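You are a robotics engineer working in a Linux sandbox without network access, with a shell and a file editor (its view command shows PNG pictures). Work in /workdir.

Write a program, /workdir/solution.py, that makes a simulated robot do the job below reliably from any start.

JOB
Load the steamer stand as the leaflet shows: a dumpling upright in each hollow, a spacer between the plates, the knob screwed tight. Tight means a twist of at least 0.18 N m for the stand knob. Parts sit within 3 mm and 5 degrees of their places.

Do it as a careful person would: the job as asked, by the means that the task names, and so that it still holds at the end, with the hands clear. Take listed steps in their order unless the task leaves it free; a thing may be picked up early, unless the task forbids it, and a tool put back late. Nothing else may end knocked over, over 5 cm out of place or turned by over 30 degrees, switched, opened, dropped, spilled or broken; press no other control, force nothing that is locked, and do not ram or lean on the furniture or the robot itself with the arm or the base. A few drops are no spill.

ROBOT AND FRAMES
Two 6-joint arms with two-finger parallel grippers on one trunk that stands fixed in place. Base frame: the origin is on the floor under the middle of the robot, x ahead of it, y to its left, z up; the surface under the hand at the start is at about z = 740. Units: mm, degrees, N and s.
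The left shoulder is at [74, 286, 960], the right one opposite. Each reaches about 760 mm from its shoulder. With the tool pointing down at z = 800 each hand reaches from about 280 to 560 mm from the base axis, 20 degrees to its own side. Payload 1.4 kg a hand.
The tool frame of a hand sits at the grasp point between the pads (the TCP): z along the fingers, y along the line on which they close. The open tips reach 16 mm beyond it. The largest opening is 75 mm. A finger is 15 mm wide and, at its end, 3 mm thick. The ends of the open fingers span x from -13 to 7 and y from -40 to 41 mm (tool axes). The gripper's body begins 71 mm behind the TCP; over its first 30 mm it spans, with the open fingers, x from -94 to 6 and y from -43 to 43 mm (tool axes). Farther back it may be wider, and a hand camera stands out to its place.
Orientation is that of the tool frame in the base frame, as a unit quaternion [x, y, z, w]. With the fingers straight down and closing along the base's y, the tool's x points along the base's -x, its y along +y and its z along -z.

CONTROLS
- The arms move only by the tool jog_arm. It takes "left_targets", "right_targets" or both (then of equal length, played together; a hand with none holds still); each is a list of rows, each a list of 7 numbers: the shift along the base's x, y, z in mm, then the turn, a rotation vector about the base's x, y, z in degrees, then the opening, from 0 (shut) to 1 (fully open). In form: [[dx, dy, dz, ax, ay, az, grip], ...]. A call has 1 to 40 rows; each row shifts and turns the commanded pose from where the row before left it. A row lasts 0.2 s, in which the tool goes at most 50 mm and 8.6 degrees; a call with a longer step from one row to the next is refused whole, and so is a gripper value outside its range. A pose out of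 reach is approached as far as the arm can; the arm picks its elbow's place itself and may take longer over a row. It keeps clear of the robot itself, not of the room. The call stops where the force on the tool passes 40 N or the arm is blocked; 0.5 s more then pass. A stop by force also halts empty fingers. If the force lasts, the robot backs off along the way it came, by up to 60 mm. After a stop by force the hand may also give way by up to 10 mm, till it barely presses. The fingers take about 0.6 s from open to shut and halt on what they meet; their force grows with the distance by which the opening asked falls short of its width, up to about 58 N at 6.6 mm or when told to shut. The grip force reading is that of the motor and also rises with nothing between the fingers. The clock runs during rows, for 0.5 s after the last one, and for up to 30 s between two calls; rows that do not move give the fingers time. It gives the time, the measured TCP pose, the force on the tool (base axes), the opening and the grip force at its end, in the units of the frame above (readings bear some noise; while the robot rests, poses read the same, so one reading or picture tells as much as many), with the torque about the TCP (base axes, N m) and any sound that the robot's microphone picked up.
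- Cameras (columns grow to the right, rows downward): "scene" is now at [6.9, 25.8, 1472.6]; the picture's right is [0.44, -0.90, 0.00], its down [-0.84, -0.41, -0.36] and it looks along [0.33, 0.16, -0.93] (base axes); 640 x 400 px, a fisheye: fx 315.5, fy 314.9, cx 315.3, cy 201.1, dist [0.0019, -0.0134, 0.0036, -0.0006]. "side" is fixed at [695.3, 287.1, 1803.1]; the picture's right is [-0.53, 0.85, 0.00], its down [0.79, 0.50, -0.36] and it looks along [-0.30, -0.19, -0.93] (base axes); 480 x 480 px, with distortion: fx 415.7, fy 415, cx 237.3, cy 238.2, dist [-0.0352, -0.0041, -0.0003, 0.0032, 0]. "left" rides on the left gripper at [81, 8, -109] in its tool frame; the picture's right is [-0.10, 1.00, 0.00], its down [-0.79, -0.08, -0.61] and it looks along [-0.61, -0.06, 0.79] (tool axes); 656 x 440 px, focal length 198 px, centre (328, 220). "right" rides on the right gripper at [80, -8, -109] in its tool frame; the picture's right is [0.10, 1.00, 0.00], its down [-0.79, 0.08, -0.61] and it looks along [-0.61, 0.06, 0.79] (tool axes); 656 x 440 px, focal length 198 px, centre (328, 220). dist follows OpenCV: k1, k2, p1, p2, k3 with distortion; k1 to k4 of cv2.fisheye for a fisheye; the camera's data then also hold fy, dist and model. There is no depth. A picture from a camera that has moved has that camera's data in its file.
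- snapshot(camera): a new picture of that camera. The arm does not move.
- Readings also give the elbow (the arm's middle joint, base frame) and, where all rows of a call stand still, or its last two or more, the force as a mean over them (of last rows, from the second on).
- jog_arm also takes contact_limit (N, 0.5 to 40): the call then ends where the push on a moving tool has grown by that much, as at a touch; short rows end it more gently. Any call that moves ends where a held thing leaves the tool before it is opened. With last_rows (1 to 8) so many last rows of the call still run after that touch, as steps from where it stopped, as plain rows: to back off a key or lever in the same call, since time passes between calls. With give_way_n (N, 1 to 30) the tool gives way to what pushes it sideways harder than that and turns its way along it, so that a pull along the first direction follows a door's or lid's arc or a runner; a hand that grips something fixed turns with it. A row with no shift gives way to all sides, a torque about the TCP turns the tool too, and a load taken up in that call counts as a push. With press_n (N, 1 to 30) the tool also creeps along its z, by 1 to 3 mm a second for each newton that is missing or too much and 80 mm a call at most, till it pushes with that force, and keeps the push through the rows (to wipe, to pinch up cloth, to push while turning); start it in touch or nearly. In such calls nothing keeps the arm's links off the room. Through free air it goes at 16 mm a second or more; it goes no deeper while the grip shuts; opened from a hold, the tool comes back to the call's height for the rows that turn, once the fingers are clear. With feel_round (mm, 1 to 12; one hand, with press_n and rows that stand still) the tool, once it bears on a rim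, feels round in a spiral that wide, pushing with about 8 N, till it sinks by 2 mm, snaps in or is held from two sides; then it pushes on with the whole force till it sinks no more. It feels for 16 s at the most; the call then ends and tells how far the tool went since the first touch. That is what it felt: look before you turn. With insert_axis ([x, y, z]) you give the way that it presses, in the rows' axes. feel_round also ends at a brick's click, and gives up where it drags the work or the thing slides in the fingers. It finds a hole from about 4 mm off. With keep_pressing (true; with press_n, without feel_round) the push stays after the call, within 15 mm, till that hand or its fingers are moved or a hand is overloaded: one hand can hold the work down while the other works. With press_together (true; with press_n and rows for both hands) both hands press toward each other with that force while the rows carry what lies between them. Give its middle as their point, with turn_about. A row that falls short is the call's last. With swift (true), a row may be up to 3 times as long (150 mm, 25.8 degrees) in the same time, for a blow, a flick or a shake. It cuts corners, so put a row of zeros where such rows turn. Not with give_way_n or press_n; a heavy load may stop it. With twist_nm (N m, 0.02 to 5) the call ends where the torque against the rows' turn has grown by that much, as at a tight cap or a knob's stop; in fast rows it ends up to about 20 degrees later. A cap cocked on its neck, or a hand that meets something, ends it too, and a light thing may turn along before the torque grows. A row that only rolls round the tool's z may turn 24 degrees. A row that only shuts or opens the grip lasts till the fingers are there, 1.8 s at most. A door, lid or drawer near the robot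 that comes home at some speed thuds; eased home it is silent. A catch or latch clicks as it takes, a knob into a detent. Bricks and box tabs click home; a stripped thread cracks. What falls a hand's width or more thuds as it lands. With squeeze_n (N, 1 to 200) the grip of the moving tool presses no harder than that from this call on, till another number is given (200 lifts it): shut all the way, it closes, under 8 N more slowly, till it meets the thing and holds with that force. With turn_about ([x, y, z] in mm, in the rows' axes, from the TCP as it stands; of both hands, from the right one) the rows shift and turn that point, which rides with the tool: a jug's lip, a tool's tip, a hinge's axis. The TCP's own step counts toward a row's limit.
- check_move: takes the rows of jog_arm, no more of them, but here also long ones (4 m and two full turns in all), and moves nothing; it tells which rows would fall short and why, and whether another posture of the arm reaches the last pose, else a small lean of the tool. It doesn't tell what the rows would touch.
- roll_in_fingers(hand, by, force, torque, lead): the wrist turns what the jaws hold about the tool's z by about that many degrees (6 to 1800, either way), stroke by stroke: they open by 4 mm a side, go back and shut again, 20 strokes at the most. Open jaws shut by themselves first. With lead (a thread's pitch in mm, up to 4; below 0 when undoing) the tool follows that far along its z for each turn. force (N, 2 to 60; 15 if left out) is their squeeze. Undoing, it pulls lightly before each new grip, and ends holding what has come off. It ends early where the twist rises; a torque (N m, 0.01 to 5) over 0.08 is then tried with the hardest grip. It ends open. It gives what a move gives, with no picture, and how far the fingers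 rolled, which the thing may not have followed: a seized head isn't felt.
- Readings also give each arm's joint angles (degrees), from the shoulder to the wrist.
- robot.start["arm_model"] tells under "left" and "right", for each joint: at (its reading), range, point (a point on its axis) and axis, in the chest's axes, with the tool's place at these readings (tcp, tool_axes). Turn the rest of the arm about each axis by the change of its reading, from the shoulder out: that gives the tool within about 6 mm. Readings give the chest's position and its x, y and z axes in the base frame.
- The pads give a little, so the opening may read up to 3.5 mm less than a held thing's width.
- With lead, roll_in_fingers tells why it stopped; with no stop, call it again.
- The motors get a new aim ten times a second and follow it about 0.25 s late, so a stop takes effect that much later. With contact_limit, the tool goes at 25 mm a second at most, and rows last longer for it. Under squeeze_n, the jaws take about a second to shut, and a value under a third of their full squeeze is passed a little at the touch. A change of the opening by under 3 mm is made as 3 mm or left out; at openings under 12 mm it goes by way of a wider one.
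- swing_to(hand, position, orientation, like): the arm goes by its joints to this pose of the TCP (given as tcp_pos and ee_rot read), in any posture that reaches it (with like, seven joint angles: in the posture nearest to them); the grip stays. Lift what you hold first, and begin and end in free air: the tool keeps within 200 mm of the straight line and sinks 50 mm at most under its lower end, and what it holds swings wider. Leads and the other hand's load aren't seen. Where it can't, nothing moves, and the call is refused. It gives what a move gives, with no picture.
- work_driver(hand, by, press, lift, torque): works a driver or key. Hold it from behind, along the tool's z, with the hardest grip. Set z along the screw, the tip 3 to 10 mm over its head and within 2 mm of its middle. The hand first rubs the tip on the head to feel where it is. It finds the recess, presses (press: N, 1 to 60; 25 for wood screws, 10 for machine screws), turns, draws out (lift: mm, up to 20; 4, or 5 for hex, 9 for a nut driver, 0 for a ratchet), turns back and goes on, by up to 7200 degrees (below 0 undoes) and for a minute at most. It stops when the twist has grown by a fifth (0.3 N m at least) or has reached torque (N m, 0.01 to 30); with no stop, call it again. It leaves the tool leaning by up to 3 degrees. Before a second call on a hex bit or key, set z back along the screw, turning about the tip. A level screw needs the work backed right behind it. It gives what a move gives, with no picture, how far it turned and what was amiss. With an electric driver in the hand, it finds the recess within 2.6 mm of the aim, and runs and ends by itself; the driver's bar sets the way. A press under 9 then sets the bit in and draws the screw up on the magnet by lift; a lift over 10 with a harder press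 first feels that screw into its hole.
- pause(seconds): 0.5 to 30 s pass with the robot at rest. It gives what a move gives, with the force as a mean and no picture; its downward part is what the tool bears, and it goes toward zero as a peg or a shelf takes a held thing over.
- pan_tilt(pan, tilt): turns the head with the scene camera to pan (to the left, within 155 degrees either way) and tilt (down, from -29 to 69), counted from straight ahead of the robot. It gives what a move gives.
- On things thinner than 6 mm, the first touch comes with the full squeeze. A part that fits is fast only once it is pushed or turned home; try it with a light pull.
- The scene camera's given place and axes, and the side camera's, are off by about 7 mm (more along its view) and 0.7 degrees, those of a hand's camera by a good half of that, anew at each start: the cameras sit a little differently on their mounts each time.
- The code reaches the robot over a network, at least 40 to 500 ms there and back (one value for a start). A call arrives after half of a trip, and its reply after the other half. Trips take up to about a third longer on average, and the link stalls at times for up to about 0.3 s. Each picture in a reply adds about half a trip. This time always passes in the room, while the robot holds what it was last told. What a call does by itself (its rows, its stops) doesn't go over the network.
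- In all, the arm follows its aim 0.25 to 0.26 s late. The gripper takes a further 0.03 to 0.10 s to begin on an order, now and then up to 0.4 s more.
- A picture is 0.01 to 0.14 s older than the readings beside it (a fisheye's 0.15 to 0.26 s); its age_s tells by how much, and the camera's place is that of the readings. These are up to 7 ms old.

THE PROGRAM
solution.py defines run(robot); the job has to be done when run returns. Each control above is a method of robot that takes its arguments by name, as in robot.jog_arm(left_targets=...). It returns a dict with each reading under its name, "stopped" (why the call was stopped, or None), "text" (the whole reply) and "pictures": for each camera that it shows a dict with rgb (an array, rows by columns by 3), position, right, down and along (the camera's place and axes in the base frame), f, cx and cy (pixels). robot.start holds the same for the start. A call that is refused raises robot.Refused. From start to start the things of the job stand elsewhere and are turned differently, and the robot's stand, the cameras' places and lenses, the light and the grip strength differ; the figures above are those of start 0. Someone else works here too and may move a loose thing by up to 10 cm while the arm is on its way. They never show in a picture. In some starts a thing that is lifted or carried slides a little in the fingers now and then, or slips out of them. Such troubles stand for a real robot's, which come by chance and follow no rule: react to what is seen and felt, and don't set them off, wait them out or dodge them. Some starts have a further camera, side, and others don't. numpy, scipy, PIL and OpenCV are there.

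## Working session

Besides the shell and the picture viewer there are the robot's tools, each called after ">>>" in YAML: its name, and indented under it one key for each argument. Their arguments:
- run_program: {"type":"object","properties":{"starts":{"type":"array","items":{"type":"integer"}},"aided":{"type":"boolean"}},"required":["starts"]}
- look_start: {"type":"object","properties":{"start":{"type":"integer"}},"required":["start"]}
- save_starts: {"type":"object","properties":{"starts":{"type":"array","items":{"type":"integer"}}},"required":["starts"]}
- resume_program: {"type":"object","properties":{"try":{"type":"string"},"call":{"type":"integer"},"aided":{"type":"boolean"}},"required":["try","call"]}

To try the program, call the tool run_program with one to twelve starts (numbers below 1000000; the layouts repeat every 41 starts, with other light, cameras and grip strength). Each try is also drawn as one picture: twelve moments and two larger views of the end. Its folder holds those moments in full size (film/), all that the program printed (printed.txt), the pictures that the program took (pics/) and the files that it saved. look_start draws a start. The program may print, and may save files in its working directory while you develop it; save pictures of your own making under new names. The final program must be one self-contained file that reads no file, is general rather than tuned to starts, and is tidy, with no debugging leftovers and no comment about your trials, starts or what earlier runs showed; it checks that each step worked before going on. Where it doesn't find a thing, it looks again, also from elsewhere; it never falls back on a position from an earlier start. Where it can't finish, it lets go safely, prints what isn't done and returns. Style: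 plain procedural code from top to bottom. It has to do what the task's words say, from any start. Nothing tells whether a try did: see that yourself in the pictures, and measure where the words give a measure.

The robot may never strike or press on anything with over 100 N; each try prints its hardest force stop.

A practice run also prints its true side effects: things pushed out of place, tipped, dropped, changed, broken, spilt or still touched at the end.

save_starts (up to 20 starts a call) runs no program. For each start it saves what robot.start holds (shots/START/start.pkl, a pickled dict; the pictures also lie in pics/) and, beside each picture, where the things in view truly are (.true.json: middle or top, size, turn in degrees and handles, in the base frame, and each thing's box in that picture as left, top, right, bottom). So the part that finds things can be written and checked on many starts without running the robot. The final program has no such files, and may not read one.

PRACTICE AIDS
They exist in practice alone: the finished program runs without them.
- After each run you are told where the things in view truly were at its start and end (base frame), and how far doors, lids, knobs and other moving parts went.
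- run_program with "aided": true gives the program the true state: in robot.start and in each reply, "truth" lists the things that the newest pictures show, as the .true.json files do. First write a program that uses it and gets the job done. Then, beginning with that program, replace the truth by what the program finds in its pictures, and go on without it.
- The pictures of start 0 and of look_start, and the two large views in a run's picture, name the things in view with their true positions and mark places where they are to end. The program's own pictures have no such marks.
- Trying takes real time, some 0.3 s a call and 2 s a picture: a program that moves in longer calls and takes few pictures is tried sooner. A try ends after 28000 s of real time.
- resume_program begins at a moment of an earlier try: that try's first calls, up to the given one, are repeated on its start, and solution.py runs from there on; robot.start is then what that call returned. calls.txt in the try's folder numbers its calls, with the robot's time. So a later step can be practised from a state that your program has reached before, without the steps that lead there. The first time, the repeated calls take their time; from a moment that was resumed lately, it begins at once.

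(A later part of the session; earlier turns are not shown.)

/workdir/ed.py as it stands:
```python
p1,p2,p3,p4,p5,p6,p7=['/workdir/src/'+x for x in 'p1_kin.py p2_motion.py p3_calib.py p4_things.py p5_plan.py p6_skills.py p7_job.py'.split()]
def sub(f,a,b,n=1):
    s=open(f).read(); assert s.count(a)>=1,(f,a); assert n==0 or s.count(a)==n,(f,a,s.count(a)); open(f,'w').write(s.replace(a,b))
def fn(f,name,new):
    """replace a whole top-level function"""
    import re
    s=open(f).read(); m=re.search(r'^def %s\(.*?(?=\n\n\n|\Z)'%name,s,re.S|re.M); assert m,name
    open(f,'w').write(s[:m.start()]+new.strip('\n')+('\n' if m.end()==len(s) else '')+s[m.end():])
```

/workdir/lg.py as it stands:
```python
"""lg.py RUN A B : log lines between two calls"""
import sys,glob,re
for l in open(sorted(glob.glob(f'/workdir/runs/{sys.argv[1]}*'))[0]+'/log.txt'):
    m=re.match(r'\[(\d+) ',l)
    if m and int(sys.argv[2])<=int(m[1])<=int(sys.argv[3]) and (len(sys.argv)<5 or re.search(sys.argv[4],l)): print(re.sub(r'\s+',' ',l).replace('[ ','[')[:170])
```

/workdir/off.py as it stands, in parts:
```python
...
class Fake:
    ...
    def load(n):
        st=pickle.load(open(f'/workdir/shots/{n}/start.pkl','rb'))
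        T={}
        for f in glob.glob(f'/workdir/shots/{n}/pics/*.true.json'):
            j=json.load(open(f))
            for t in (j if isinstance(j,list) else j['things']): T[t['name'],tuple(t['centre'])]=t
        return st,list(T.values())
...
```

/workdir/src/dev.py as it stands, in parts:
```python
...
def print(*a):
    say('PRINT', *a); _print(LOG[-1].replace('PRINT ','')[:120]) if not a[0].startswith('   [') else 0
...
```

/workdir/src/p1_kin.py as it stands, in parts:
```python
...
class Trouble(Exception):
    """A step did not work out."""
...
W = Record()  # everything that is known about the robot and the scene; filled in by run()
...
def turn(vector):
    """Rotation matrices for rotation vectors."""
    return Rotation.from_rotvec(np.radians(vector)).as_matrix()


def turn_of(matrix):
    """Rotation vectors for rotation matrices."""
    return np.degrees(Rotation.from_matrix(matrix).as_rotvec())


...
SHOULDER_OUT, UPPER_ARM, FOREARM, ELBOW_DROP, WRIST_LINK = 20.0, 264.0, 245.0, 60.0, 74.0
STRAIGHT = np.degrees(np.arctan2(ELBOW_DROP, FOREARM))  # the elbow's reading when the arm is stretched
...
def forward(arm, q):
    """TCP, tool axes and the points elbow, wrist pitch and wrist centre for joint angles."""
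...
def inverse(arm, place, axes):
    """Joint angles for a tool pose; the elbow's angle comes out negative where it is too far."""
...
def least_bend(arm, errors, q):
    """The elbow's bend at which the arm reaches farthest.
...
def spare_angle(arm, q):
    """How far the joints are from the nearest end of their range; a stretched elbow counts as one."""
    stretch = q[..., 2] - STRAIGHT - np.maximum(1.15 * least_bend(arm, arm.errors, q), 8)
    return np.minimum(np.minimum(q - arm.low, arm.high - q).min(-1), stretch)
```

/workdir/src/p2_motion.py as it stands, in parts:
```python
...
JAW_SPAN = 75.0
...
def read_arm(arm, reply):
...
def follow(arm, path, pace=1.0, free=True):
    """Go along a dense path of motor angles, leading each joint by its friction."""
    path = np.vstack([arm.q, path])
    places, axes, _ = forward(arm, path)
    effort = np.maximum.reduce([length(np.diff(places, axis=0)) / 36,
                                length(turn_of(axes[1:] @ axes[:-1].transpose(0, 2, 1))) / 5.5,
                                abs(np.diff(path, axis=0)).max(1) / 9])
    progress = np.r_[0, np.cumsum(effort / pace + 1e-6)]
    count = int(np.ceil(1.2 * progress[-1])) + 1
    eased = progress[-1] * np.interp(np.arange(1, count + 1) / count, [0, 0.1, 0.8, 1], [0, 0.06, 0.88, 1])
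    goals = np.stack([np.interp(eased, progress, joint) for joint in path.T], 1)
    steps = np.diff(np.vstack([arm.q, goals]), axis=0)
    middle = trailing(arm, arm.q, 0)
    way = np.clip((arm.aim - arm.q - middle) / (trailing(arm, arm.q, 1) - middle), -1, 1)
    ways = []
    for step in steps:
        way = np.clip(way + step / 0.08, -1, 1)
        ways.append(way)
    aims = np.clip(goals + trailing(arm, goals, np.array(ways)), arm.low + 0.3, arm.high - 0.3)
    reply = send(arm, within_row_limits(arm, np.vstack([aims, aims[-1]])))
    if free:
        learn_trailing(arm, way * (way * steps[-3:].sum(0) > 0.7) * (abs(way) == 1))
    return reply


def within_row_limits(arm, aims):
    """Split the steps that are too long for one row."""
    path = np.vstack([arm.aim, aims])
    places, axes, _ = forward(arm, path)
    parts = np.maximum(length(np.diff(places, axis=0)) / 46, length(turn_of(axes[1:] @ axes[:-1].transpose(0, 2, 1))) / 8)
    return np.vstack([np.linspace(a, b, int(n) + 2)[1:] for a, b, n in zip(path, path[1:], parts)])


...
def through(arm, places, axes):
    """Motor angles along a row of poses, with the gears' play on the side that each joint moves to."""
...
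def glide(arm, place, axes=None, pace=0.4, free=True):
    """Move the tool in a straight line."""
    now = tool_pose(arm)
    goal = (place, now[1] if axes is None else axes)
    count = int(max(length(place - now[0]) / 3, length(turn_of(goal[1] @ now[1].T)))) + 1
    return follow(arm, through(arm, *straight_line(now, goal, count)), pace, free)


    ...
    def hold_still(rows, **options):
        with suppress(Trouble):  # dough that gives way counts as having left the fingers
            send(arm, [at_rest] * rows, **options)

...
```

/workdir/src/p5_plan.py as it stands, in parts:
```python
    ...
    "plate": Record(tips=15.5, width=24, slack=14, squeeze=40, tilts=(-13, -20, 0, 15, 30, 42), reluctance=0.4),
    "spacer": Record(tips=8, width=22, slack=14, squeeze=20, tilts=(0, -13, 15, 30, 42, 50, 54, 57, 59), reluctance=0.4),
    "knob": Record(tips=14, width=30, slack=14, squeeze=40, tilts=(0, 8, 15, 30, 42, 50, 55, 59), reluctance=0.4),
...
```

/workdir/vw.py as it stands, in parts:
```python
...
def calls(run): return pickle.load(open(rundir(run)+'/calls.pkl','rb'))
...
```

```bash
cd /workdir && cat > hb3.py <<'EOF'
"""hb3.py RUN: does rounding of rows explain the drift?"""
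import sys,glob,pickle,numpy as np
from scipy.spatial.transform import Rotation as R
np.set_printoptions(precision=1,suppress=True,linewidth=170)
for pat in sys.argv[1:]:
  d=sorted(glob.glob(f'runs/{pat}*'))[0]; C=pickle.load(open(d+'/calls.pkl','rb')); print(d)
  for h in ('left','right'):
    s=C[0][2]; P=np.array(s[h+'_tcp_pos']); Q=R.from_quat(s[h+'_ee_rot']); E=[]; rows=0
    e1=np.zeros(6); e2=np.zeros(6)
    for n,(k,kw,r) in enumerate(C):
        if r=='refused' or k!='jog_arm' or h+'_targets' not in kw: continue
        T=np.array(kw[h+'_targets'])[:,:6]; rows+=len(T)
        for row in T: P=P+row[:3]; Q=R.from_rotvec(np.radians(row[3:6]))*Q
        e1+=(T-T.round(1)).sum(0); e2+=(T-T.round(2)).sum(0)
        E.append(np.r_[n,P-r[h+'_tcp_pos'],np.degrees((Q*R.from_quat(r[h+'_ee_rot']).inv()).as_rotvec()),e1,e2])
    E=np.array(E); print(rows,'rows')
    for c in np.array_split(E,max(len(E)//70,1)): print(' ',h,int(c[0,0]),int(c[-1,0]),np.median(c[:,1:7],0),np.median(c[:,7:13],0),np.median(c[:,13:],0))
print(C[5][2]['text'])
EOF
python3 hb3.py 040_start41 040_start62 2>&1 | tail -50
```

```text
runs/040_start41
4692 rows
  left 1 283 [ 0.5 -0.   0.3 -0.2 -0.2  0.1] [-0.5  0.3 -0.8 -1.4 -0.3  0.3] [-0.   0.1  0.  -0.1  0.1  0.1]
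  left 284 546 [-0.6 -0.   0.6  0.  -0.2  0. ] [-2.  -0.7 -1.1 -1.3 -1.  -0.4] [ 0.1  0.1  0.1 -0.1  0.   0.1]
  left 547 770 [-1.3 -0.4  0.5 -0.1 -0.2 -0.1] [-2.7 -1.3 -1.6 -0.3 -2.5 -2.2] [ 0.   0.1  0.2  0.  -0.  -0.2]
  left 771 929 [-0.4 -0.5 -0.2  0.1 -0.2 -0.3] [-1.2 -0.8 -2.8  0.2 -1.6 -4.9] [-0.   0.1  0.2  0.1 -0.1 -0.4]
  left 936 1193 [ 0.3 -0.5 -1.3  0.1 -0.3 -0.6] [-0.6 -0.6 -3.4  0.7 -2.3 -6.6] [ 0.1 -0.   0.2  0.2 -0.1 -0.5]
3827 rows
  right 2 207 [ 1.7  0.1  1.4  0.1 -0.2 -0. ] [ 1.4 -0.1  0.6 -0.4 -0.8  1.7] [-0.1  0.   0.  -0.  -0.   0. ]
  right 208 386 [ 2.6  0.3  2.7  0.1 -0.2 -0.1] [ 1.9  0.1  1.4 -0.6 -1.3  1.5] [-0.1 -0.   0.1 -0.  -0.1  0. ]
  right 387 636 [ 2.6 -0.3  1.2 -0.2 -0.3  0. ] [ 2.9  0.6  2.  -0.4 -1.   1.1] [-0.   0.   0.1  0.  -0.1  0.1]
  right 638 963 [ 3.   1.6  1.1 -0.2 -0.3  0.1] [ 3.1  2.2  2.   1.4 -1.6  1.2] [-0.1 -0.1  0.   0.1 -0.2  0.2]
  right 965 1194 [ 2.9  2.9  0.8 -0.2 -0.1  0.2] [ 2.6  2.9  2.   1.9 -2.3 -0.4] [-0.2 -0.1  0.   0.  -0.4  0.1]
runs/040_start62
6376 rows
  left 1 130 [ 0.4 -0.2  1.3 -0.1 -0.2 -0. ] [-0.7  0.2  0.2  0.4  0.4 -0.2] [-0.   0.1  0.1  0.   0.   0. ]
  left 132 236 [ 0.4 -1.1  1.5 -0.2 -0.3 -0.2] [-1.  -0.8  0.1 -0.8  1.3 -1. ] [ 0.   0.   0.1  0.1  0.  -0.1]
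  left 237 362 [ 0.1 -0.4  0.9  0.1 -0.3 -0.1] [-0.8 -0.4 -0.3 -1.9  0.9  0.3] [ 0.1 -0.1  0.1 -0.1 -0.  -0.2]
  left 364 483 [-0.4 -0.5  0.3 -0.2 -0.2 -0.3] [-0.8 -0.  -0.8 -2.4  0.6  0.8] [ 0.1 -0.   0.2 -0.1 -0.1 -0.2]
  left 484 620 [-0.4  0.3 -0.1  0.1 -0.1 -0.2] [-1.   0.5 -0.3 -4.4  0.3  1.5] [ 0.1 -0.   0.   0.  -0.1 -0.3]
  left 622 771 [ 0.2 -0.5  1.6 -0.1 -0.  -0.3] [ 1.  -0.4  1.4 -7.5 -1.3  1.2] [ 0.1  0.1  0.1  0.  -0.  -0.4]
  left 773 922 [ 1.3 -1.6  1.8 -0.1 -0.  -0.3] [  2.4  -1.7   2.1 -11.8  -4.9   1.6] [ 0.1  0.1  0.   0.  -0.1 -0.3]
  left 936 1072 [ 2.7 -1.1  5.2 -0.1 -0.1 -0.2] [  3.4  -1.    6.5 -13.   -7.6   1.8] [ 0.2  0.2 -0.1 -0.1 -0.1 -0.3]
1245 rows
  right 2 1084 [ 0.  -1.1 -0.9 -0.4  0.2 -0.1] [-0.8 -1.1  0.8  0.3 -0.8  0.3] [ 0.1 -0.  -0.  -0.  -0.  -0.1]
time: 21.8
left_tcp_pos: [453.9, 230.7, 987.2]
left_ee_rot: [-0.496, 0.864, 0.04, 0.077]
left_contact_force: [-3.1, 0.7, -1.1]
left_torque: [-0.02, -0.02, 0.0]
left_width: 75.0
left_finger_force: 0.0
left_joint angles: [8.0, 29.5, 0.0, 64.6, 81.7, 99.1, 67.5]
left_elbow: [207.9, 278.9, 1190.0]
right_tcp_pos: [192.0, -537.4, 1065.6]
right_ee_rot: [0.486, 0.836, -0.135, 0.217]
right_contact_force: [-0.5, 0.0, -1.4]
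right_torque: [-0.03, 0.01, -0.02]
right_width: 75.0
right_finger_force: 0.1
right_joint angles: [-60.4, -14.9, 0.0, 99.9, 65.3, 90.8, -0.3]
right_elbow: [36.1, -258.0, 1215.0]
left joints allow a turn about the tool's z of: [190.0, -40.0]
chest position: [-0.2, -0.2, 960.1]
chest axes: [[1.0, 0.0, 0.0], [0.0, 1.0, 0.0], [0.0, 0.0, 1.0]]
head pan, tilt: [0.6, 68.8]
```

```bash
cd /workdir && cat > hb2.py <<'EOF'
"""hb2.py RUN: integrated command minus measured, in bins"""
import sys,glob,pickle,numpy as np
from scipy.spatial.transform import Rotation as R
np.set_printoptions(precision=1,suppress=True,linewidth=170)
for pat in sys.argv[1:]:
  d=sorted(glob.glob(f'runs/{pat}*'))[0]; C=pickle.load(open(d+'/calls.pkl','rb')); print(d)
  for h in ('left','right'):
    s=C[0][2]; P=np.array(s[h+'_tcp_pos']); Q=R.from_quat(s[h+'_ee_rot']); E=[]; seg=0
    for n,(k,kw,r) in enumerate(C):
        if r=='refused' or k not in('jog_arm','swing_to'): continue
        if k=='jog_arm' and h+'_targets' in kw:
            for row in kw[h+'_targets']: P=P+np.round(row[:3],1); Q=R.from_rotvec(np.radians(np.round(row[3:6],2)))*Q
        if r['stopped'] or k=='swing_to' and kw['hand']==h: P=np.array(r[h+'_tcp_pos']); Q=R.from_quat(r[h+'_ee_rot']); seg+=1
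        if k=='jog_arm' and h+'_targets' in kw: E.append(np.r_[n,seg,P-r[h+'_tcp_pos'],np.degrees((Q*R.from_quat(r[h+'_ee_rot']).inv()).as_rotvec())])
    E=np.array(E)
    for sg in np.unique(E[:,1]):
      F=E[E[:,1]==sg]
      if len(F)>12:
        for c in np.array_split(F,max(len(F)//150,1)): print(' ',h,int(sg),int(c[0,0]),int(c[-1,0]),np.median(c[:,2:],0))
EOF
python3 hb2.py 040_start62 040_start58 040_start63 040_start59 040_start55 2>&1 | tail -50; python3 - <<'EOF'
import pickle
C=pickle.load(open('/workdir/runs/040_start59/calls.pkl','rb'))
for n in (840,841,842): print(C[n][0],C[n][2]['time'],C[n][2]['left_tcp_pos'],C[n][2]['left_joint angles'],C[n][2]['text'][:200].replace('\n',' / '))
EOF
```

```text
runs/040_start62
  left 0 1 232 [ 1.1 -0.3  1.2 -0.1 -0.2 -0.1]
  left 0 236 483 [ 0.5 -0.3  1.2 -0.1 -0.2 -0. ]
  left 0 484 771 [-0.3 -0.1  0.2  0.  -0.1  0. ]
  left 0 773 1072 [-0.8  0.  -0.4  0.  -0.   0. ]
  right 0 2 1084 [ 0.8  0.2 -1.7 -0.3  0.3 -0.1]
runs/040_start58
  left 0 1 373 [ 0.8 -0.2  0.9 -0.1 -0.1  0. ]
  left 1 375 877 [ 0.1 -0.2  0.9  0.  -0.1 -0. ]
  left 1 878 1336 [ 0.4  0.2  1.4  0.  -0.1  0. ]
  right 0 2 360 [ 0.4  0.1  0.6  0.  -0.1 -0.1]
  right 1 415 1352 [ 0.3 -0.2 -0.  -0.1 -0.1  0.1]
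runs/040_start63
  left 0 1 449 [ 0.7 -0.2  0.9 -0.  -0.2  0. ]
  left 2 452 808 [ 0.9  0.1  1.3  0.1 -0.3  0.1]
  left 2 809 1158 [-0.2  0.4  1.5  0.3 -0.2  0.1]
  right 0 2 367 [ 0.  -0.3  0.9 -0.2 -0.   0.1]
  right 2 488 1174 [ 1.  -0.4 -0.7  0.2  0.2 -0. ]
runs/040_start59
  left 0 1 236 [ 1.2 -0.4  1.2 -0.1 -0.3 -0.1]
  left 0 237 522 [ 0.8  0.1  1.1  0.  -0.2 -0. ]
  left 0 524 840 [ 0.1 -0.4  2.3  0.3 -0.2 -0.1]
  left 1 842 1150 [ 1.5 -0.2  0.3  0.1 -0.1  0.4]
  right 0 2 1170 [ 0.1 -0.4  0.3  0.1 -0.  -0. ]
runs/040_start55
  left 0 1 271 [ 1.  -0.1  1.2 -0.1 -0.2  0. ]
  left 0 275 528 [ 1.  -0.2  1.4  0.  -0.3  0. ]
  left 1 574 1015 [ 1.6  0.1 -0.4  0.1 -0.2 -0.3]
  left 1 1017 1318 [ 0.6 -0.3 -0.2 -0.1 -0.1 -0.2]
  left 1 1320 1644 [ 0.5 -0.4 -1.2 -0.  -0.1  0. ]
  right 0 2 536 [ 0.2  0.1  1.  -0.2 -0.1  0.1]
  right 1 537 805 [ 1.4  0.5  2.2  0.2 -0.3 -0. ]
  right 1 806 1660 [ 0.9 -0.2 -0.1  0.2 -0.1 -0. ]
jog_arm 1858.5 [290.8, 56.3, 1011.7] [38.4, 20.2, 0.0, 74.1, 87.4, 87.0, 62.0] time: 1858.5 / left_tcp_pos: [290.8, 56.3, 1011.7] / left_ee_rot: [-0.205, 0.978, -0.005, -0.03] / left_contact_force: [1.6, -0.1, 0.9] / left_torque: [0.03, 0.0, 0.04] / left_width: 49.6 / left_finger_force: 0.0
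swing_to 1859.3 [291.3, 56.1, 1011.6] [38.3, 20.3, 0.0, 74.1, 87.4, 86.9, 62.4] time: 1859.3 / left_tcp_pos: [291.3, 56.1, 1011.6] / left_ee_rot: [-0.209, 0.978, -0.005, -0.03] / left_contact_force: [-0.3, -0.2, -0.2] / left_torque: [-0.01, 0.01, 0.01] / left_width: 49.6 / left_finger_force:
jog_arm 1860.5 [291.7, 56.5, 1011.4] [38.3, 20.3, 0.0, 74.1, 87.4, 87.0, 62.4] time: 1860.5 / left_tcp_pos: [291.7, 56.5, 1011.4] / left_ee_rot: [-0.21, 0.977, -0.005, -0.03] / left_contact_force: [0.4, -0.2, 0.4] / left_torque: [-0.01, 0.0, 0.0] / left_width: 49.6 / left_finger_force: 0.1 / 
```

```bash
cd /workdir && cat ex9.py | head -70; ls bak; cat ex12.py | head -80
```

```text
def raw(arm,opening,rows=1,sq=None):
    arm.opening=opening; o={} if sq in (None,arm.squeeze) else {'squeeze_n':sq}; arm.squeeze=sq or arm.squeeze
    try: send(arm,[arm.aim]*rows,**o); return ''
    except Trouble: return '!'
def shut(arm,v):
    jaws(arm,0,3); w=arm.width; s=''
    if w<20: return 'empty'
    if v=='C': s+=raw(arm,w-.4,2)
    if v=='L': s+=raw(arm,0,2,1.5)
    return s+('(%.1f)'%w if abs(w-arm.width)>.6 and v!='L' else '')
VARIANTS=['P','L','C']
def tryit(f,*a):
    try: f(*a); return ''
    except NoWay: raise
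    except Trouble: return '!'
def bob(arm,base,a):
    s=np.linspace(0,1,200); r=toward(bearing(base-arm.foot)+90)
    P=base+(52+8*np.sin(s*25.13))[:,None]*UP+(40*np.sin(s*25.13)**3)[:,None]*r
    follow(arm,through(arm,P,np.tile(a,(len(s),1,1))),.7)
def body(robot):
    wake(robot); calibrate(); survey(); rng=np.random.default_rng(int(abs(W.stand.place[0])*100)); k=rng.integers(6)
    for n,d in enumerate(sorted(loose('dumpling'),key=lambda d:length(d.place-W.arms['right'].foot))):
        v=VARIANTS[(n+k)%3]; best=(np.inf,)
        for arm in sorted(W.arms.values(),key=lambda a:length(a.foot-d.place)):
            for tilt in [0,12,24,35]:
                load=ideal_load('dumpling',tilt); c=heading_costs(arm,load,d.place,65,12,obstacles(d))
                if c.min()<12 and not np.isfinite(best[0]): best=c.min(),arm,load,HEADINGS[np.argmin(c)],tilt
        if not np.isfinite(best[0]): continue
        _,arm,load,h,tilt=best; out=[]; N=0; W_=[]; W2=[]
        try:
            hover_over(arm,d,load,h); p,a=pose_for(load,d.place,h); come_down(arm,p,a,(2.5,2.2),load.place)
            for i in range(14):
                s=shut(arm,v); w,f=arm.width,arm.pinch; W_.append(w); event=False
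                if w<28.5 or s: out.append('%d:first%.1f/%.1f%s'%(i,w,f,s))
                if w<27.5: jaws(arm,50); break
                now=tool_pose(arm)[0]; t=''; N+=1
                for j in range(3):
                    s=tryit(glide,arm,now+52*UP,a,.3) if j==0 else tryit(bob,arm,now,a) if j==1 else tryit(glide,arm,now+8*UP,a,.3); t+='>%s%.1f/%.1f'%(s,arm.width,arm.pinch)
                    event|=bool(abs(arm.width-w)>.6 or abs(arm.pinch-f)>1.7 or s)
                    if arm.width<20 or (s and arm.pinch<.6): break
                if event:
                    view=look(arm); held=new_thing('dumpling',d.place+tool_pose(arm)[0]-now)
                    out.append('%d:%.1f/%.1f%s %s'%(i,w,f,t,vs_truth(held)))
                if j==2: tryit(glide,arm,now+(3 if event else .5)*UP,a,.3)
                jaws(arm,50)
                if event or i%3==2:
                    lift_clear(arm)
                    if not spot(look(arm),d) or lean_of(d)>20: break
                    p,a=pose_for(load,d.place,h); come_down(arm,p,a,(2.5,2.2),load.place)
            lift_clear(arm)
        except Trouble as e:
            out.append('TROUBLE %s'%(str(e)[-40:]))
            with suppress(Trouble): clear_hands()
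        say('G',v,tilt,N,d.place[:2].round(0),'w %.1f %.1f'%(np.median(W_[:3] or [0]),(W_ or [0])[-1]),' | '.join(out))
    robot.pan_tilt(pan=150,tilt=-25); robot.snapshot(camera='scene')
s022
s023
s024
s029
s034
s036
s041
def raw(arm,openings,sq=None):
    o={} if sq in (None,arm.squeeze) else {'squeeze_n':sq}; arm.squeeze=sq or arm.squeeze; arm.opening=openings[-1]
    r=W.robot.jog_arm(**{arm.name+'_targets':[[0]*6+[w/75] for w in openings]},**o); read_arm(arm,r)
    if r['stopped']: arm.aim=arm.q.copy()
    return '!' if r['stopped'] else ''
def shut(arm,v):
    if v[0]=='A': jaws(arm,0,float(v[1:])); return ''
    w=float(v[1:]); s=''
    if v[0]=='P': s+=raw(arm,[w+6.1,w+3.05],200)
    s+=raw(arm,[w],200)
    return s
VARIANTS=['A3','P33.3','Q33.3','A4','P32.3','Q34.3']
def body(robot):
    wake(robot); calibrate(); survey(); rng=np.random.default_rng(int(abs(W.stand.place[0])*100)); k=rng.integers(6)
    a=W.arms['left']
    for call in (lambda:robot.check_move(left_targets=[[0]*6+[1]]),lambda:robot.pan_tilt(pan=10,tilt=55),lambda:robot.pan_tilt(pan=10,tilt=55)):
        r=call(); say('POLL',r.get('time'),r.get('left_width'))
    for n,d in enumerate(sorted(loose('dumpling'),key=lambda d:length(d.place-W.arms['right'].foot))):
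        v=VARIANTS[(n+k)%6]; best=(np.inf,)
        for arm in sorted(W.arms.values(),key=lambda a:length(a.foot-d.place)):
            for tilt in ([0,12,24,35,45] if n<8 else [24,35,12]):
                load=ideal_load('dumpling',tilt); c=heading_costs(arm,load,d.place,HOVER,12,obstacles(d))
                if c.min()<12 and not np.isfinite(best[0]): best=c.min(),arm,load,HEADINGS[np.argmin(c)],tilt
        if not np.isfinite(best[0]): continue
        _,arm,load,h,tilt=best; out=[]; Z=[]
        try:
            hover_over(arm,d,load,h); p,a=pose_for(load,d.place,h); come_down(arm,p,a,(2.5,2.2),load.place)
            for i in range(32):
                raw(arm,[50],200 if v[0]!='A' else None) if i==0 else 0
                t=W.robot.time; s=shut(arm,v); w,f=arm.width,arm.pinch; Z.append(w+f); out.append('%.1f/%.1f%s'%(w,f,s))
                if i%8==5 and f>.5:
                    now=tool_pose(arm)[0]
                    for up,pace in ((30,.6),(.5,.3)):
                        try: glide(arm,now+up*UP,a,pace)
                        except Trouble: out[-1]+='>STOP'
                        out[-1]+='>%.1f/%.1f'%(arm.width,arm.pinch)
                        if up>1 and i==5: look(arm); out[-1]+=vs_truth(new_thing('dumpling',d.place+tool_pose(arm)[0]-now)).replace(' ',',')
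                raw(arm,[50]); arm.shut=False
                if w<27 or (i>0 and max(Z[-2:])<max(Z)-2.5) or (i>0 and f<.3 and Z[-2]<w+.3): break
                if i%8==7 and i<31: lift_clear(arm); spot(look(arm),d); p,a=pose_for(load,d.place,h); come_down(arm,p,a,(2.5,2.2),load.place)
                elif i%2: glide(arm,p+(-1)**(i//2)*rng.uniform(0,2.0)*a[:,1]+rng.uniform(-1,1.5)*UP,a,.3)
            lift_clear(arm); spot(look(arm),d)
        except Trouble as e:
            out.append('TROUBLE %s'%(str(e)[-40:]))
            with suppress(Trouble): clear_hands()
        say('G',v,arm.name[0],tilt,d.place[:2].round(0),len(Z),' '.join(out))
_print0=_print
def _print(s):
    if 'real' in s or 'Trace' in s or 'Error' in s: _print0(s)
```

```bash
cd /workdir && for b in s029 s034 s036; do echo == $b; ls bak/$b | head -20 | tr '\n' ' '; grep -h -A26 '^def jaws' $(find bak/$b -name 'p2*' -o -name 'solution.py' | head -1); done 2>&1 | head -100
```

```text
== s029
dev.py p1_kin.py p2_motion.py p3_calib.py p4_things.py p5_plan.py p6_skills.py p7_job.py def jaws(arm, opening, squeeze=None):
    """Bring the jaws to a width, pressing no harder than a squeeze in N."""
    options = {} if squeeze in (None, arm.squeeze) else {"squeeze_n": squeeze}
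    send(arm, [np.clip(arm.q + trailing(arm, arm.q, 0), arm.low + 0.3, arm.high - 0.3)])
    arm.opening, arm.shut, arm.squeeze = opening, squeeze is not None, options.get("squeeze_n", arm.squeeze)
    for rows in (5 if arm.shut else 1, 1, 1, 1):
        before = arm.width
        with suppress(Trouble):  # dough that gives way counts as having left the fingers
            send(arm, [arm.aim] * rows, **options)
        if abs(arm.width - opening) < 1.5 or abs(arm.width - before) < 0.4:
            break
        options = {}
== s034
dev.py p1_kin.py p2_motion.py p3_calib.py p4_things.py p5_plan.py p6_skills.py p7_job.py def jaws(arm, opening, squeeze=None):
    """Bring the jaws to a width, pressing no harder than a squeeze in N.

    On dough they are then told to stay about where they are: told to shut, they would follow it as it gives way.
    """
    options = {} if squeeze in (None, arm.squeeze) else {"squeeze_n": squeeze}
    send(arm, [np.clip(arm.q + trailing(arm, arm.q, 0), arm.low + 0.3, arm.high - 0.3)])
    arm.opening, arm.shut, arm.squeeze = opening, squeeze is not None, options.get("squeeze_n", arm.squeeze)
    soft = arm.shut and squeeze < 7
    for rows in (5 if arm.shut and not soft else 1, 1, 1, 1):
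        before = arm.width
        with suppress(Trouble):  # dough that gives way counts as having left the fingers
            send(arm, [arm.aim] * rows, **options)
        if abs(arm.width - opening) < 1.5 or abs(arm.width - before) < 0.4 or (soft and arm.width < 33 and arm.pinch > 1.5):
            break
        options = {}
    if soft and arm.width > 22:
        arm.opening = np.clip(29.4, arm.width - 1.6, arm.width - 0.4)
        send(arm, [arm.aim])
== s036
dev.py p1_kin.py p2_motion.py p3_calib.py p4_things.py p5_plan.py p6_skills.py p7_job.py def jaws(arm, opening, squeeze=None):
    """Bring the jaws to a width, pressing no harder than a squeeze in N.

    On dough they are then told to stay about where they are: told to shut, they would follow it as it gives way.
    """
    options = {} if squeeze in (None, arm.squeeze) else {"squeeze_n": squeeze}
    send(arm, [np.clip(arm.q + trailing(arm, arm.q, 0), arm.low + 0.3, arm.high - 0.3)])
    arm.opening, arm.shut, arm.squeeze = opening, squeeze is not None, options.get("squeeze_n", arm.squeeze)
    soft = arm.shut and squeeze < 7
    for rows in (5 if arm.shut and not soft else 1, 1, 1, 1):
        before = arm.width
        with suppress(Trouble):  # dough that gives way counts as having left the fingers
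            send(arm, [arm.aim] * rows, **options)
        if abs(arm.width - opening) < 1.5 or abs(arm.width - before) < 0.4 or (soft and arm.width < 33 and arm.pinch > 1.5):
            break
        options = {}
    if soft and arm.width > 22:
        arm.opening = np.clip(29.4, arm.width - 1.6, arm.width - 0.4)
        send(arm, [arm.aim])
```

```bash
cd /workdir
python3 - <<'EOF'
from ed import *
fn(p2,'send','''
def rows_for(arm, aims):
    """Rows of jog_arm and the command that they end on. The robot rounds them, so each makes up for the one before."""
    rows, (place, axes, _) = [], forward(arm, arm.aim)
    for goal, goal_axes in zip(*forward(arm, np.array(aims))[:2]):
        shift, spin = (goal - place).round(1), turn_of(goal_axes @ axes.T).round(2)
        place, axes = place + shift, turn(spin) @ axes
        rows.append([*shift.tolist(), *spin.tolist(), float(arm.opening / JAW_SPAN)])
    return rows, inverse(arm, place, axes)


def send(arm, aims, **options):
    """Play a list of commanded joint angles. A stop makes the measured poses of both arms their commanded ones."""
    for first in range(0, len(aims), 40):
        rows, aim = rows_for(arm, aims[first:first + 40])
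        try:
            reply = W.robot.jog_arm(**{arm.name + "_targets": rows}, **options)
        except W.robot.Refused as refusal:
            raise Trouble(f"a move of the {arm.name} arm was refused: {refusal}")
        arm.aim = aim
        for each in W.arms.values():
            read_arm(each, reply)
            each.aim = each.q if reply["stopped"] else each.aim
        if reply["stopped"]:
            arm.slips += "left the tool" in reply["stopped"]
            raise Trouble(f"the {arm.name} arm stopped short: {reply['stopped']}")
        if "out of reach" in reply["text"]:
            arm.aim = arm.q
            with suppress(W.robot.Refused):  # rows count from the commanded pose, so that has to be known again
                W.robot.swing_to(hand=arm.name, position=reply[arm.name + "_tcp_pos"],
                                 orientation=reply[arm.name + "_ee_rot"], like=np.insert(arm.q, 2, 0).tolist())
            raise Trouble(f"the {arm.name} arm has come to the end of its reach")
        if "leant on" in reply["text"]:
            raise Trouble(f"the {arm.name} arm has brushed against something")
''')
sub(p2,'''    reply = send(arm, within_row_limits(arm, np.vstack([aims, aims[-1]])))''','''    send(arm, within_row_limits(arm, np.vstack([aims, aims[-1]])))''')
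sub(p2,'''(abs(way) == 1))
    return reply
''','''(abs(way) == 1))
''')
sub(p2,"    return follow(arm, through(arm, *straight_line","    follow(arm, through(arm, *straight_line")
sub(p2,'''    soft = arm.shut and squeeze < 7
    for rows in (5 if arm.shut and not soft else 1, 1, 1, 1):
        before = arm.width
        hold_still(rows, **options)
        if abs(arm.width - opening) < 1.5 or abs(arm.width - before) < 0.4 or (soft and arm.width < 33 and arm.pinch > 1.5):
            break
        options = {}
    if soft and arm.width > 22:
        arm.opening = np.clip(29.4, arm.width - 1.6, arm.width - 0.4)
        hold_still(1)
''','''    for rows in (5 if arm.shut else 1, 1, 1, 1):
        before = arm.width
        hold_still(rows, **options)
        if abs(arm.width - opening) < 1.5 or abs(arm.width - before) < 0.4:
            break
        options = {}
    if arm.shut and squeeze < 7 and arm.width > 22:
        arm.opening = arm.width - 0.4
        hold_still(2)
''')
sub(p1,'''    """How far the joints are from the nearest end of their range; a stretched elbow counts as one."""
    stretch = q[..., 2] - STRAIGHT - np.maximum(1.15 * least_bend(arm, arm.errors, q), 8)
''','''    """How far the joints are from the nearest end of their range; each mm of reach that is left counts as a degree."""
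    bend, least = q[..., 2] - STRAIGHT, np.maximum(1.15 * least_bend(arm, arm.errors, q), 8)
    stretch = np.radians(1) ** 2 / 2 / (1 / UPPER_ARM + 1 / FOREARM) * (bend * abs(bend) - least ** 2)
''')
sub(p5,"tilts=(0, -13, 15, 30, 42, 50, 54, 57, 59)","tilts=(0, -13, -20, 15, 30, 42, 50, 54, 57, 59)")
EOF
grep -n 'follow(\|glide(\|send(' src/p3_calib.py src/p4_things.py; grep -n '= glide\|= follow\|= travel\|= send' src/*.py; python3 lg.py 040_start61 330 420 | cut -c1-150 | head -50
```

```text
src/p3_calib.py:267:    follow(arm, np.linspace(arm.q, q, 40)[1:])
src/p3_calib.py:287:        follow(arm, np.vstack([np.linspace(arm.q, rise, 20), np.linspace(rise, PARKED, 20)]))
[331 813s] outline 0.40 0.41 
[331 813s] in hand spacer False [-0.55 -0.56] [0. 0. 0.] 20.7 16.3 T [-0.8 -0.3 3.5] tilt 0 
[333 819s] down [-0.09 0.07 -1.4 ] [1. -2. 0.5] 
[335 822s] outline 0.40 0.41 
[335 822s] in hand spacer False [-1.83 -0.67] [0. 0. 0.] 20.7 16.1 T [-0. -0.1 3.2] tilt 1 
[335 822s] entered 11.2 [0. 0. 0.] [0.03 0.39 -0.25 0.08 0.2 0.22] [-1. -0.3 0.1] 
[337 830s] touch [-0.75 -0.06 16.86 -0.6 -0.02 -0.35] [-0.2 5.1 12.6] 
[338 833s] touch [-1.52 -1.13 16.38 -0.99 0.31 0.01] [0.2 4.6 12.4] 
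[339 837s] touch [-2.1 -1.92 15.9 -1.27 0.56 -0.07] [0.4 5.2 13.8] 
[339 837s] PRINT Trying again: the spacer does not go all the way down. 
[339 837s] == stack 6 
[341 841s] outline 1.00 0.31 
[341 841s] on the rod? spacer False [0. 0. 35.92] T [-0.1 0.4 0. ] tilt 0 
[341 841s] stack [0.16 -0.74 -0.43] -0.6 18 doubt 0.21 T [-0.3 1.1 0.4] tilt 0 
[346 858s] outline 1.00 0.29 
[346 858s] on the rod? spacer False [0. 0. 5.63] T [-0.3 1.1 0. ] tilt 0 
[346 858s] stack [-0.01 0.06 -0.58] 0.0 17 doubt 0.22 T [-0.3 1.1 0.6] tilt 0 
[350 869s] outline 1.00 0.00 
[350 869s] on the rod? spacer False [0. 0. 0.] T [-0.3 1.1 0. ] tilt 0 
[350 869s] stack [-0.34 -0.11 -0.54] -0.0 20 doubt 0.24 T [0.1 1.2 0.5] tilt 0 
[359 897s] outline 1.00 0.33 
[359 897s] on the rod? spacer False [0. 0. 4.87] T [0.1 1.2 0. ] tilt 0 
[359 897s] stack [0.34 0.13 -0.53] -0.0 16 doubt 0.22 T [-0.3 1. 0.5] tilt 0 
[363 907s] outline 1.00 0.14 
[363 907s] on the rod? spacer False [0. 0. -30.92] T [-0.3 1. 0. ] tilt 0 
[363 907s] stack [-0.43 -0.09 -0.48] 0.0 18 doubt 0.21 T [0.2 1.1 0.5] tilt 0 
[368 924s] outline 1.00 0.34 
[368 924s] on the rod? spacer False [0. 0. 4.39] T [0.2 1.1 0. ] tilt 0 
[368 924s] stack [0.58 -0.32 -0.64] -0.0 18 doubt 0.16 T [-0.4 1.5 0.6] tilt 0 
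[388 982s] HELD BACK [0.57 0.51 -1.14 0.94 0.24 0.19] [-1. 1. -1. 1. -1. -1.] 
[404 1026s] outline 0.38 0.43 
[404 1026s] in hand spacer False [4.04 0.08] [0. 0. 0.] 20.0 15.7 T [-1.8 1.8 5.5] tilt 2 
[405 1030s] HELD BACK [0.58 0.6 -1.26 1.25 -0.37 0.66] [0. 1. 1. -1. -0. 0.] 
[406 1032s] touch [-0.14 0.49 -2.47 0.16 -0.27 0.12] [-0.8 -1. 0.7] 
[410 1037s] identify spacer ['-0.01 0 0', '-0.12 90 12', '-0.12 90 0'] -0.01 
[410 1037s] spot spacer False False 0.94 0.63 0.00 doubt 0.10 T [0. 5. 0.] tilt 0 
[415 1048s] identify spacer ['-0.03 0 0', '-0.08 90 12', '-0.08 90 48'] -0.03 
[415 1048s] spot spacer False False 1.00 0.95 0.00 doubt 0.13 T [0. 5. 0.] tilt 0 
[419 1058s] identify spacer ['-0.01 0 0'] -0.01 
[419 1058s] spot spacer False False 1.00 0.94 0.00 doubt 0.20 T [0. 5. 0.] tilt 0 
```

```bash
cd /workdir && python3 lg.py 040_start55 0 2000 'PRINT|FETCH|SHIFT|UPRIGHT|== stack' | cut -c1-130 | grep -v '== stack' | head -70
```

```text
[43 105s] SHIFT stand [603.14 183.6 740. ] -> [398. 168. 740.] left tilt 40 -12.095979496108825 -20.0 cost 19.1 
[63 137s] SHIFT knob [644.45 -22.72 740. ] -> [526. 224. 740.] left tilt 50 -28.906229857976307 -10.0 cost 14.0 
[83 165s] SHIFT spacer [699.19 23.22 740. ] -> [494. 64. 740.] left tilt 50 -23.413319259473596 -10.0 cost 20.8 
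[103 198s] FETCH plate [442.47 362.55 740. ] left tilt -20 pick 111 cost 11.6 
[131 248s] FETCH dumpling [414.15 -32.61 744. ] left tilt 12 pick -40 cost 10.2 
[152 280s] FETCH dumpling [481.54 -39.59 744. ] left tilt -12 pick 70 cost 12.2 
[158 294s] PRINT Trying again: the left arm cannot reach [484. -39. 785.]. 
[159 296s] FETCH dumpling [481.06 -39.54 744. ] left tilt -12 pick 70 cost 12.3 
[182 328s] FETCH dumpling [406.74 -100.13 744. ] left tilt -0 pick -160 cost 12.3 
[205 372s] FETCH dumpling [474.29 -107.24 744. ] right tilt 45 pick 0 cost 13.6 
[228 416s] FETCH spacer [497.64 63.96 740. ] left tilt -13 pick -130 cost 17.6 
[260 478s] PRINT Trying again: the spacer is not to be seen on the rod. 
[342 666s] SHIFT spacer [576.82 43.04 740. ] -> [510. 288. 740.] left tilt 30 -26.43668215914498 0.0 cost 26.4 
[363 706s] FETCH spacer [510.79 288.22 740. ] left tilt -13 pick 80 cost 17.5 
[387 749s] PRINT Trying again: the spacer does not go all the way down. 
[416 811s] FETCH plate [617.83 460.11 740. ] left tilt 42 pick 30 cost 11.1 
[446 862s] FETCH dumpling [542.69 -114.3 744. ] left tilt 45 pick -20 cost 14.3 
[466 893s] FETCH dumpling [400.02 -167.47 744. ] left tilt 35 pick -30 cost 11.7 
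[486 925s] PRINT Trying again: the dumpling does not sit right in its hollow. 
[487 927s] UPRIGHT dumpling [374.73 212.74 817. ] 0 0 -> [446. -64. 744.] left pick -20 -0.0 35 35 left 0 -40.0 cost 6.6 8.3 
[507 956s] FETCH dumpling [444.94 -65.34 744. ] left tilt 24 pick -40 cost 10.9 
[527 986s] FETCH dumpling [467.91 -174.64 744. ] right tilt 24 pick 20 cost 10.7 
[537 1008s] PRINT [537] stopped in row 1 (right hand): the held thing left the tool; the commanded pose is now the measured one 
[538 1008s] PRINT Trying again: the dumpling has left the fingers. 
[546 1019s] FETCH dumpling [465.62 -175.65 744. ] right tilt 24 pick 20 cost 10.7 
[567 1049s] PRINT Trying again: the dumpling does not sit right in its hollow. 
[568 1050s] UPRIGHT dumpling [348.66 143.94 817. ] 0 0 -> [446. -64. 744.] right pick 60 0.0 35 35 left 0 30.0 cost 6.6 7.9 
[582 1085s] UPRIGHT dumpling [351.45 146.65 817. ] 0 0 -> [446. -64. 744.] right pick 60 0.0 35 35 left 0 30.0 cost 6.6 7.9 
[597 1132s] UPRIGHT dumpling [351.78 147.38 817. ] 0 0 -> [446. -64. 744.] right pick 60 0.0 35 35 left 0 30.0 cost 6.6 7.9 
[612 1179s] UPRIGHT dumpling [351.87 147.31 817. ] 0 0 -> [446. -64. 744.] right pick 60 0.0 35 35 left 0 30.0 cost 6.6 7.9 
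[627 1225s] UPRIGHT dumpling [351.82 147.26 817. ] 0 0 -> [446. -64. 744.] right pick 60 0.0 35 35 left 0 30.0 cost 6.6 7.9 
[642 1272s] UPRIGHT dumpling [352.59 146.18 817. ] 0 0 -> [446. -64. 744.] right pick 60 0.0 35 35 left 0 30.0 cost 6.6 7.9 
[669 1321s] FETCH dumpling [448.28 -63.37 744. ] right tilt 24 pick 30 cost 10.6 
[691 1353s] PRINT Trying again: the dumpling does not sit right in its hollow. 
[692 1355s] UPRIGHT dumpling [346.48 143.82 817. ] 0 0 -> [446. -64. 744.] left pick -30 -0.0 35 35 left 0 -40.0 cost 6.6 7.9 
[717 1401s] FETCH dumpling [449.35 -62.55 744. ] right tilt 24 pick 30 cost 10.6 
[740 1443s] PRINT Trying again: the dumpling does not sit right in its hollow. 
[741 1445s] UPRIGHT dumpling [350.15 143.05 817. ] 0 0 -> [446. -64. 744.] right pick 60 0.0 35 35 left 0 30.0 cost 6.6 7.9 
[765 1479s] FETCH dumpling [446.48 -64.81 744. ] right tilt 24 pick 30 cost 10.6 
[787 1513s] PRINT Trying again: the dumpling does not sit right in its hollow. 
[788 1514s] UPRIGHT dumpling [349.05 144.22 817. ] 0 0 -> [446. -64. 744.] right pick 60 0.0 35 35 left 0 30.0 cost 6.6 7.9 
[808 1542s] FETCH dumpling [443.78 -67.4 744. ] right tilt 24 pick 30 cost 10.6 
[829 1570s] FETCH dumpling [536.47 -182.35 744. ] right tilt 35 pick 10 cost 11.8 
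[851 1604s] PRINT Trying again: the dumpling does not sit right in its hollow. 
[852 1605s] UPRIGHT dumpling [418.21 124.76 817. ] 0 0 -> [446. -64. 744.] right pick 70 0.0 35 35 left 0 30.0 cost 6.8 7.6 
[873 1632s] FETCH dumpling [443.71 -66.74 744. ] left tilt -0 pick -150 cost 10.8 
[885 1674s] FETCH dumpling [444.93 -65.38 744. ] left tilt -0 pick -150 cost 10.9 
[897 1715s] FETCH dumpling [445.07 -65.74 744. ] left tilt -0 pick -150 cost 10.9 
[909 1757s] FETCH dumpling [445.12 -65.97 744. ] left tilt -0 pick -150 cost 10.9 
[921 1798s] FETCH dumpling [445.2 -66. 744. ] left tilt -0 pick -150 cost 11.0 
[949 1860s] PRINT Trying again: the dumpling does not sit right in its hollow. 
[950 1862s] UPRIGHT dumpling [415.13 124.95 817. ] 0 0 -> [430. -48. 744.] left pick -30 -0.0 0 0 left 0 -140.0 cost 6.8 10.2 
[976 1913s] FETCH dumpling [429.54 -46.37 744. ] left tilt 12 pick -40 cost 8.8 
[999 1957s] FETCH spacer [381. 396.68 740. ] left tilt 15 pick 20 cost 10.0 
[1030 2007s] PRINT Trying again: the spacer is not to be seen on the rod. 
[1109 2207s] PRINT Trying again: no spacer has been found. 
[1188 2416s] PRINT Trying again: no spacer has been found. 
[1267 2627s] PRINT Trying again: no spacer has been found. 
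[1344 2833s] PRINT Trying again: no spacer has been found. 
[1422 3038s] PRINT Trying again: no spacer has been found. 
[1501 3248s] PRINT Trying again: no spacer has been found. 
[1580 3456s] PRINT Trying again: no spacer has been found. 
[1658 3657s] PRINT Giving up: no spacer has been found. Not done: 1 x plate, 1 x spacer, 1 x knob, 4 x dumpling, tightening the kn
```

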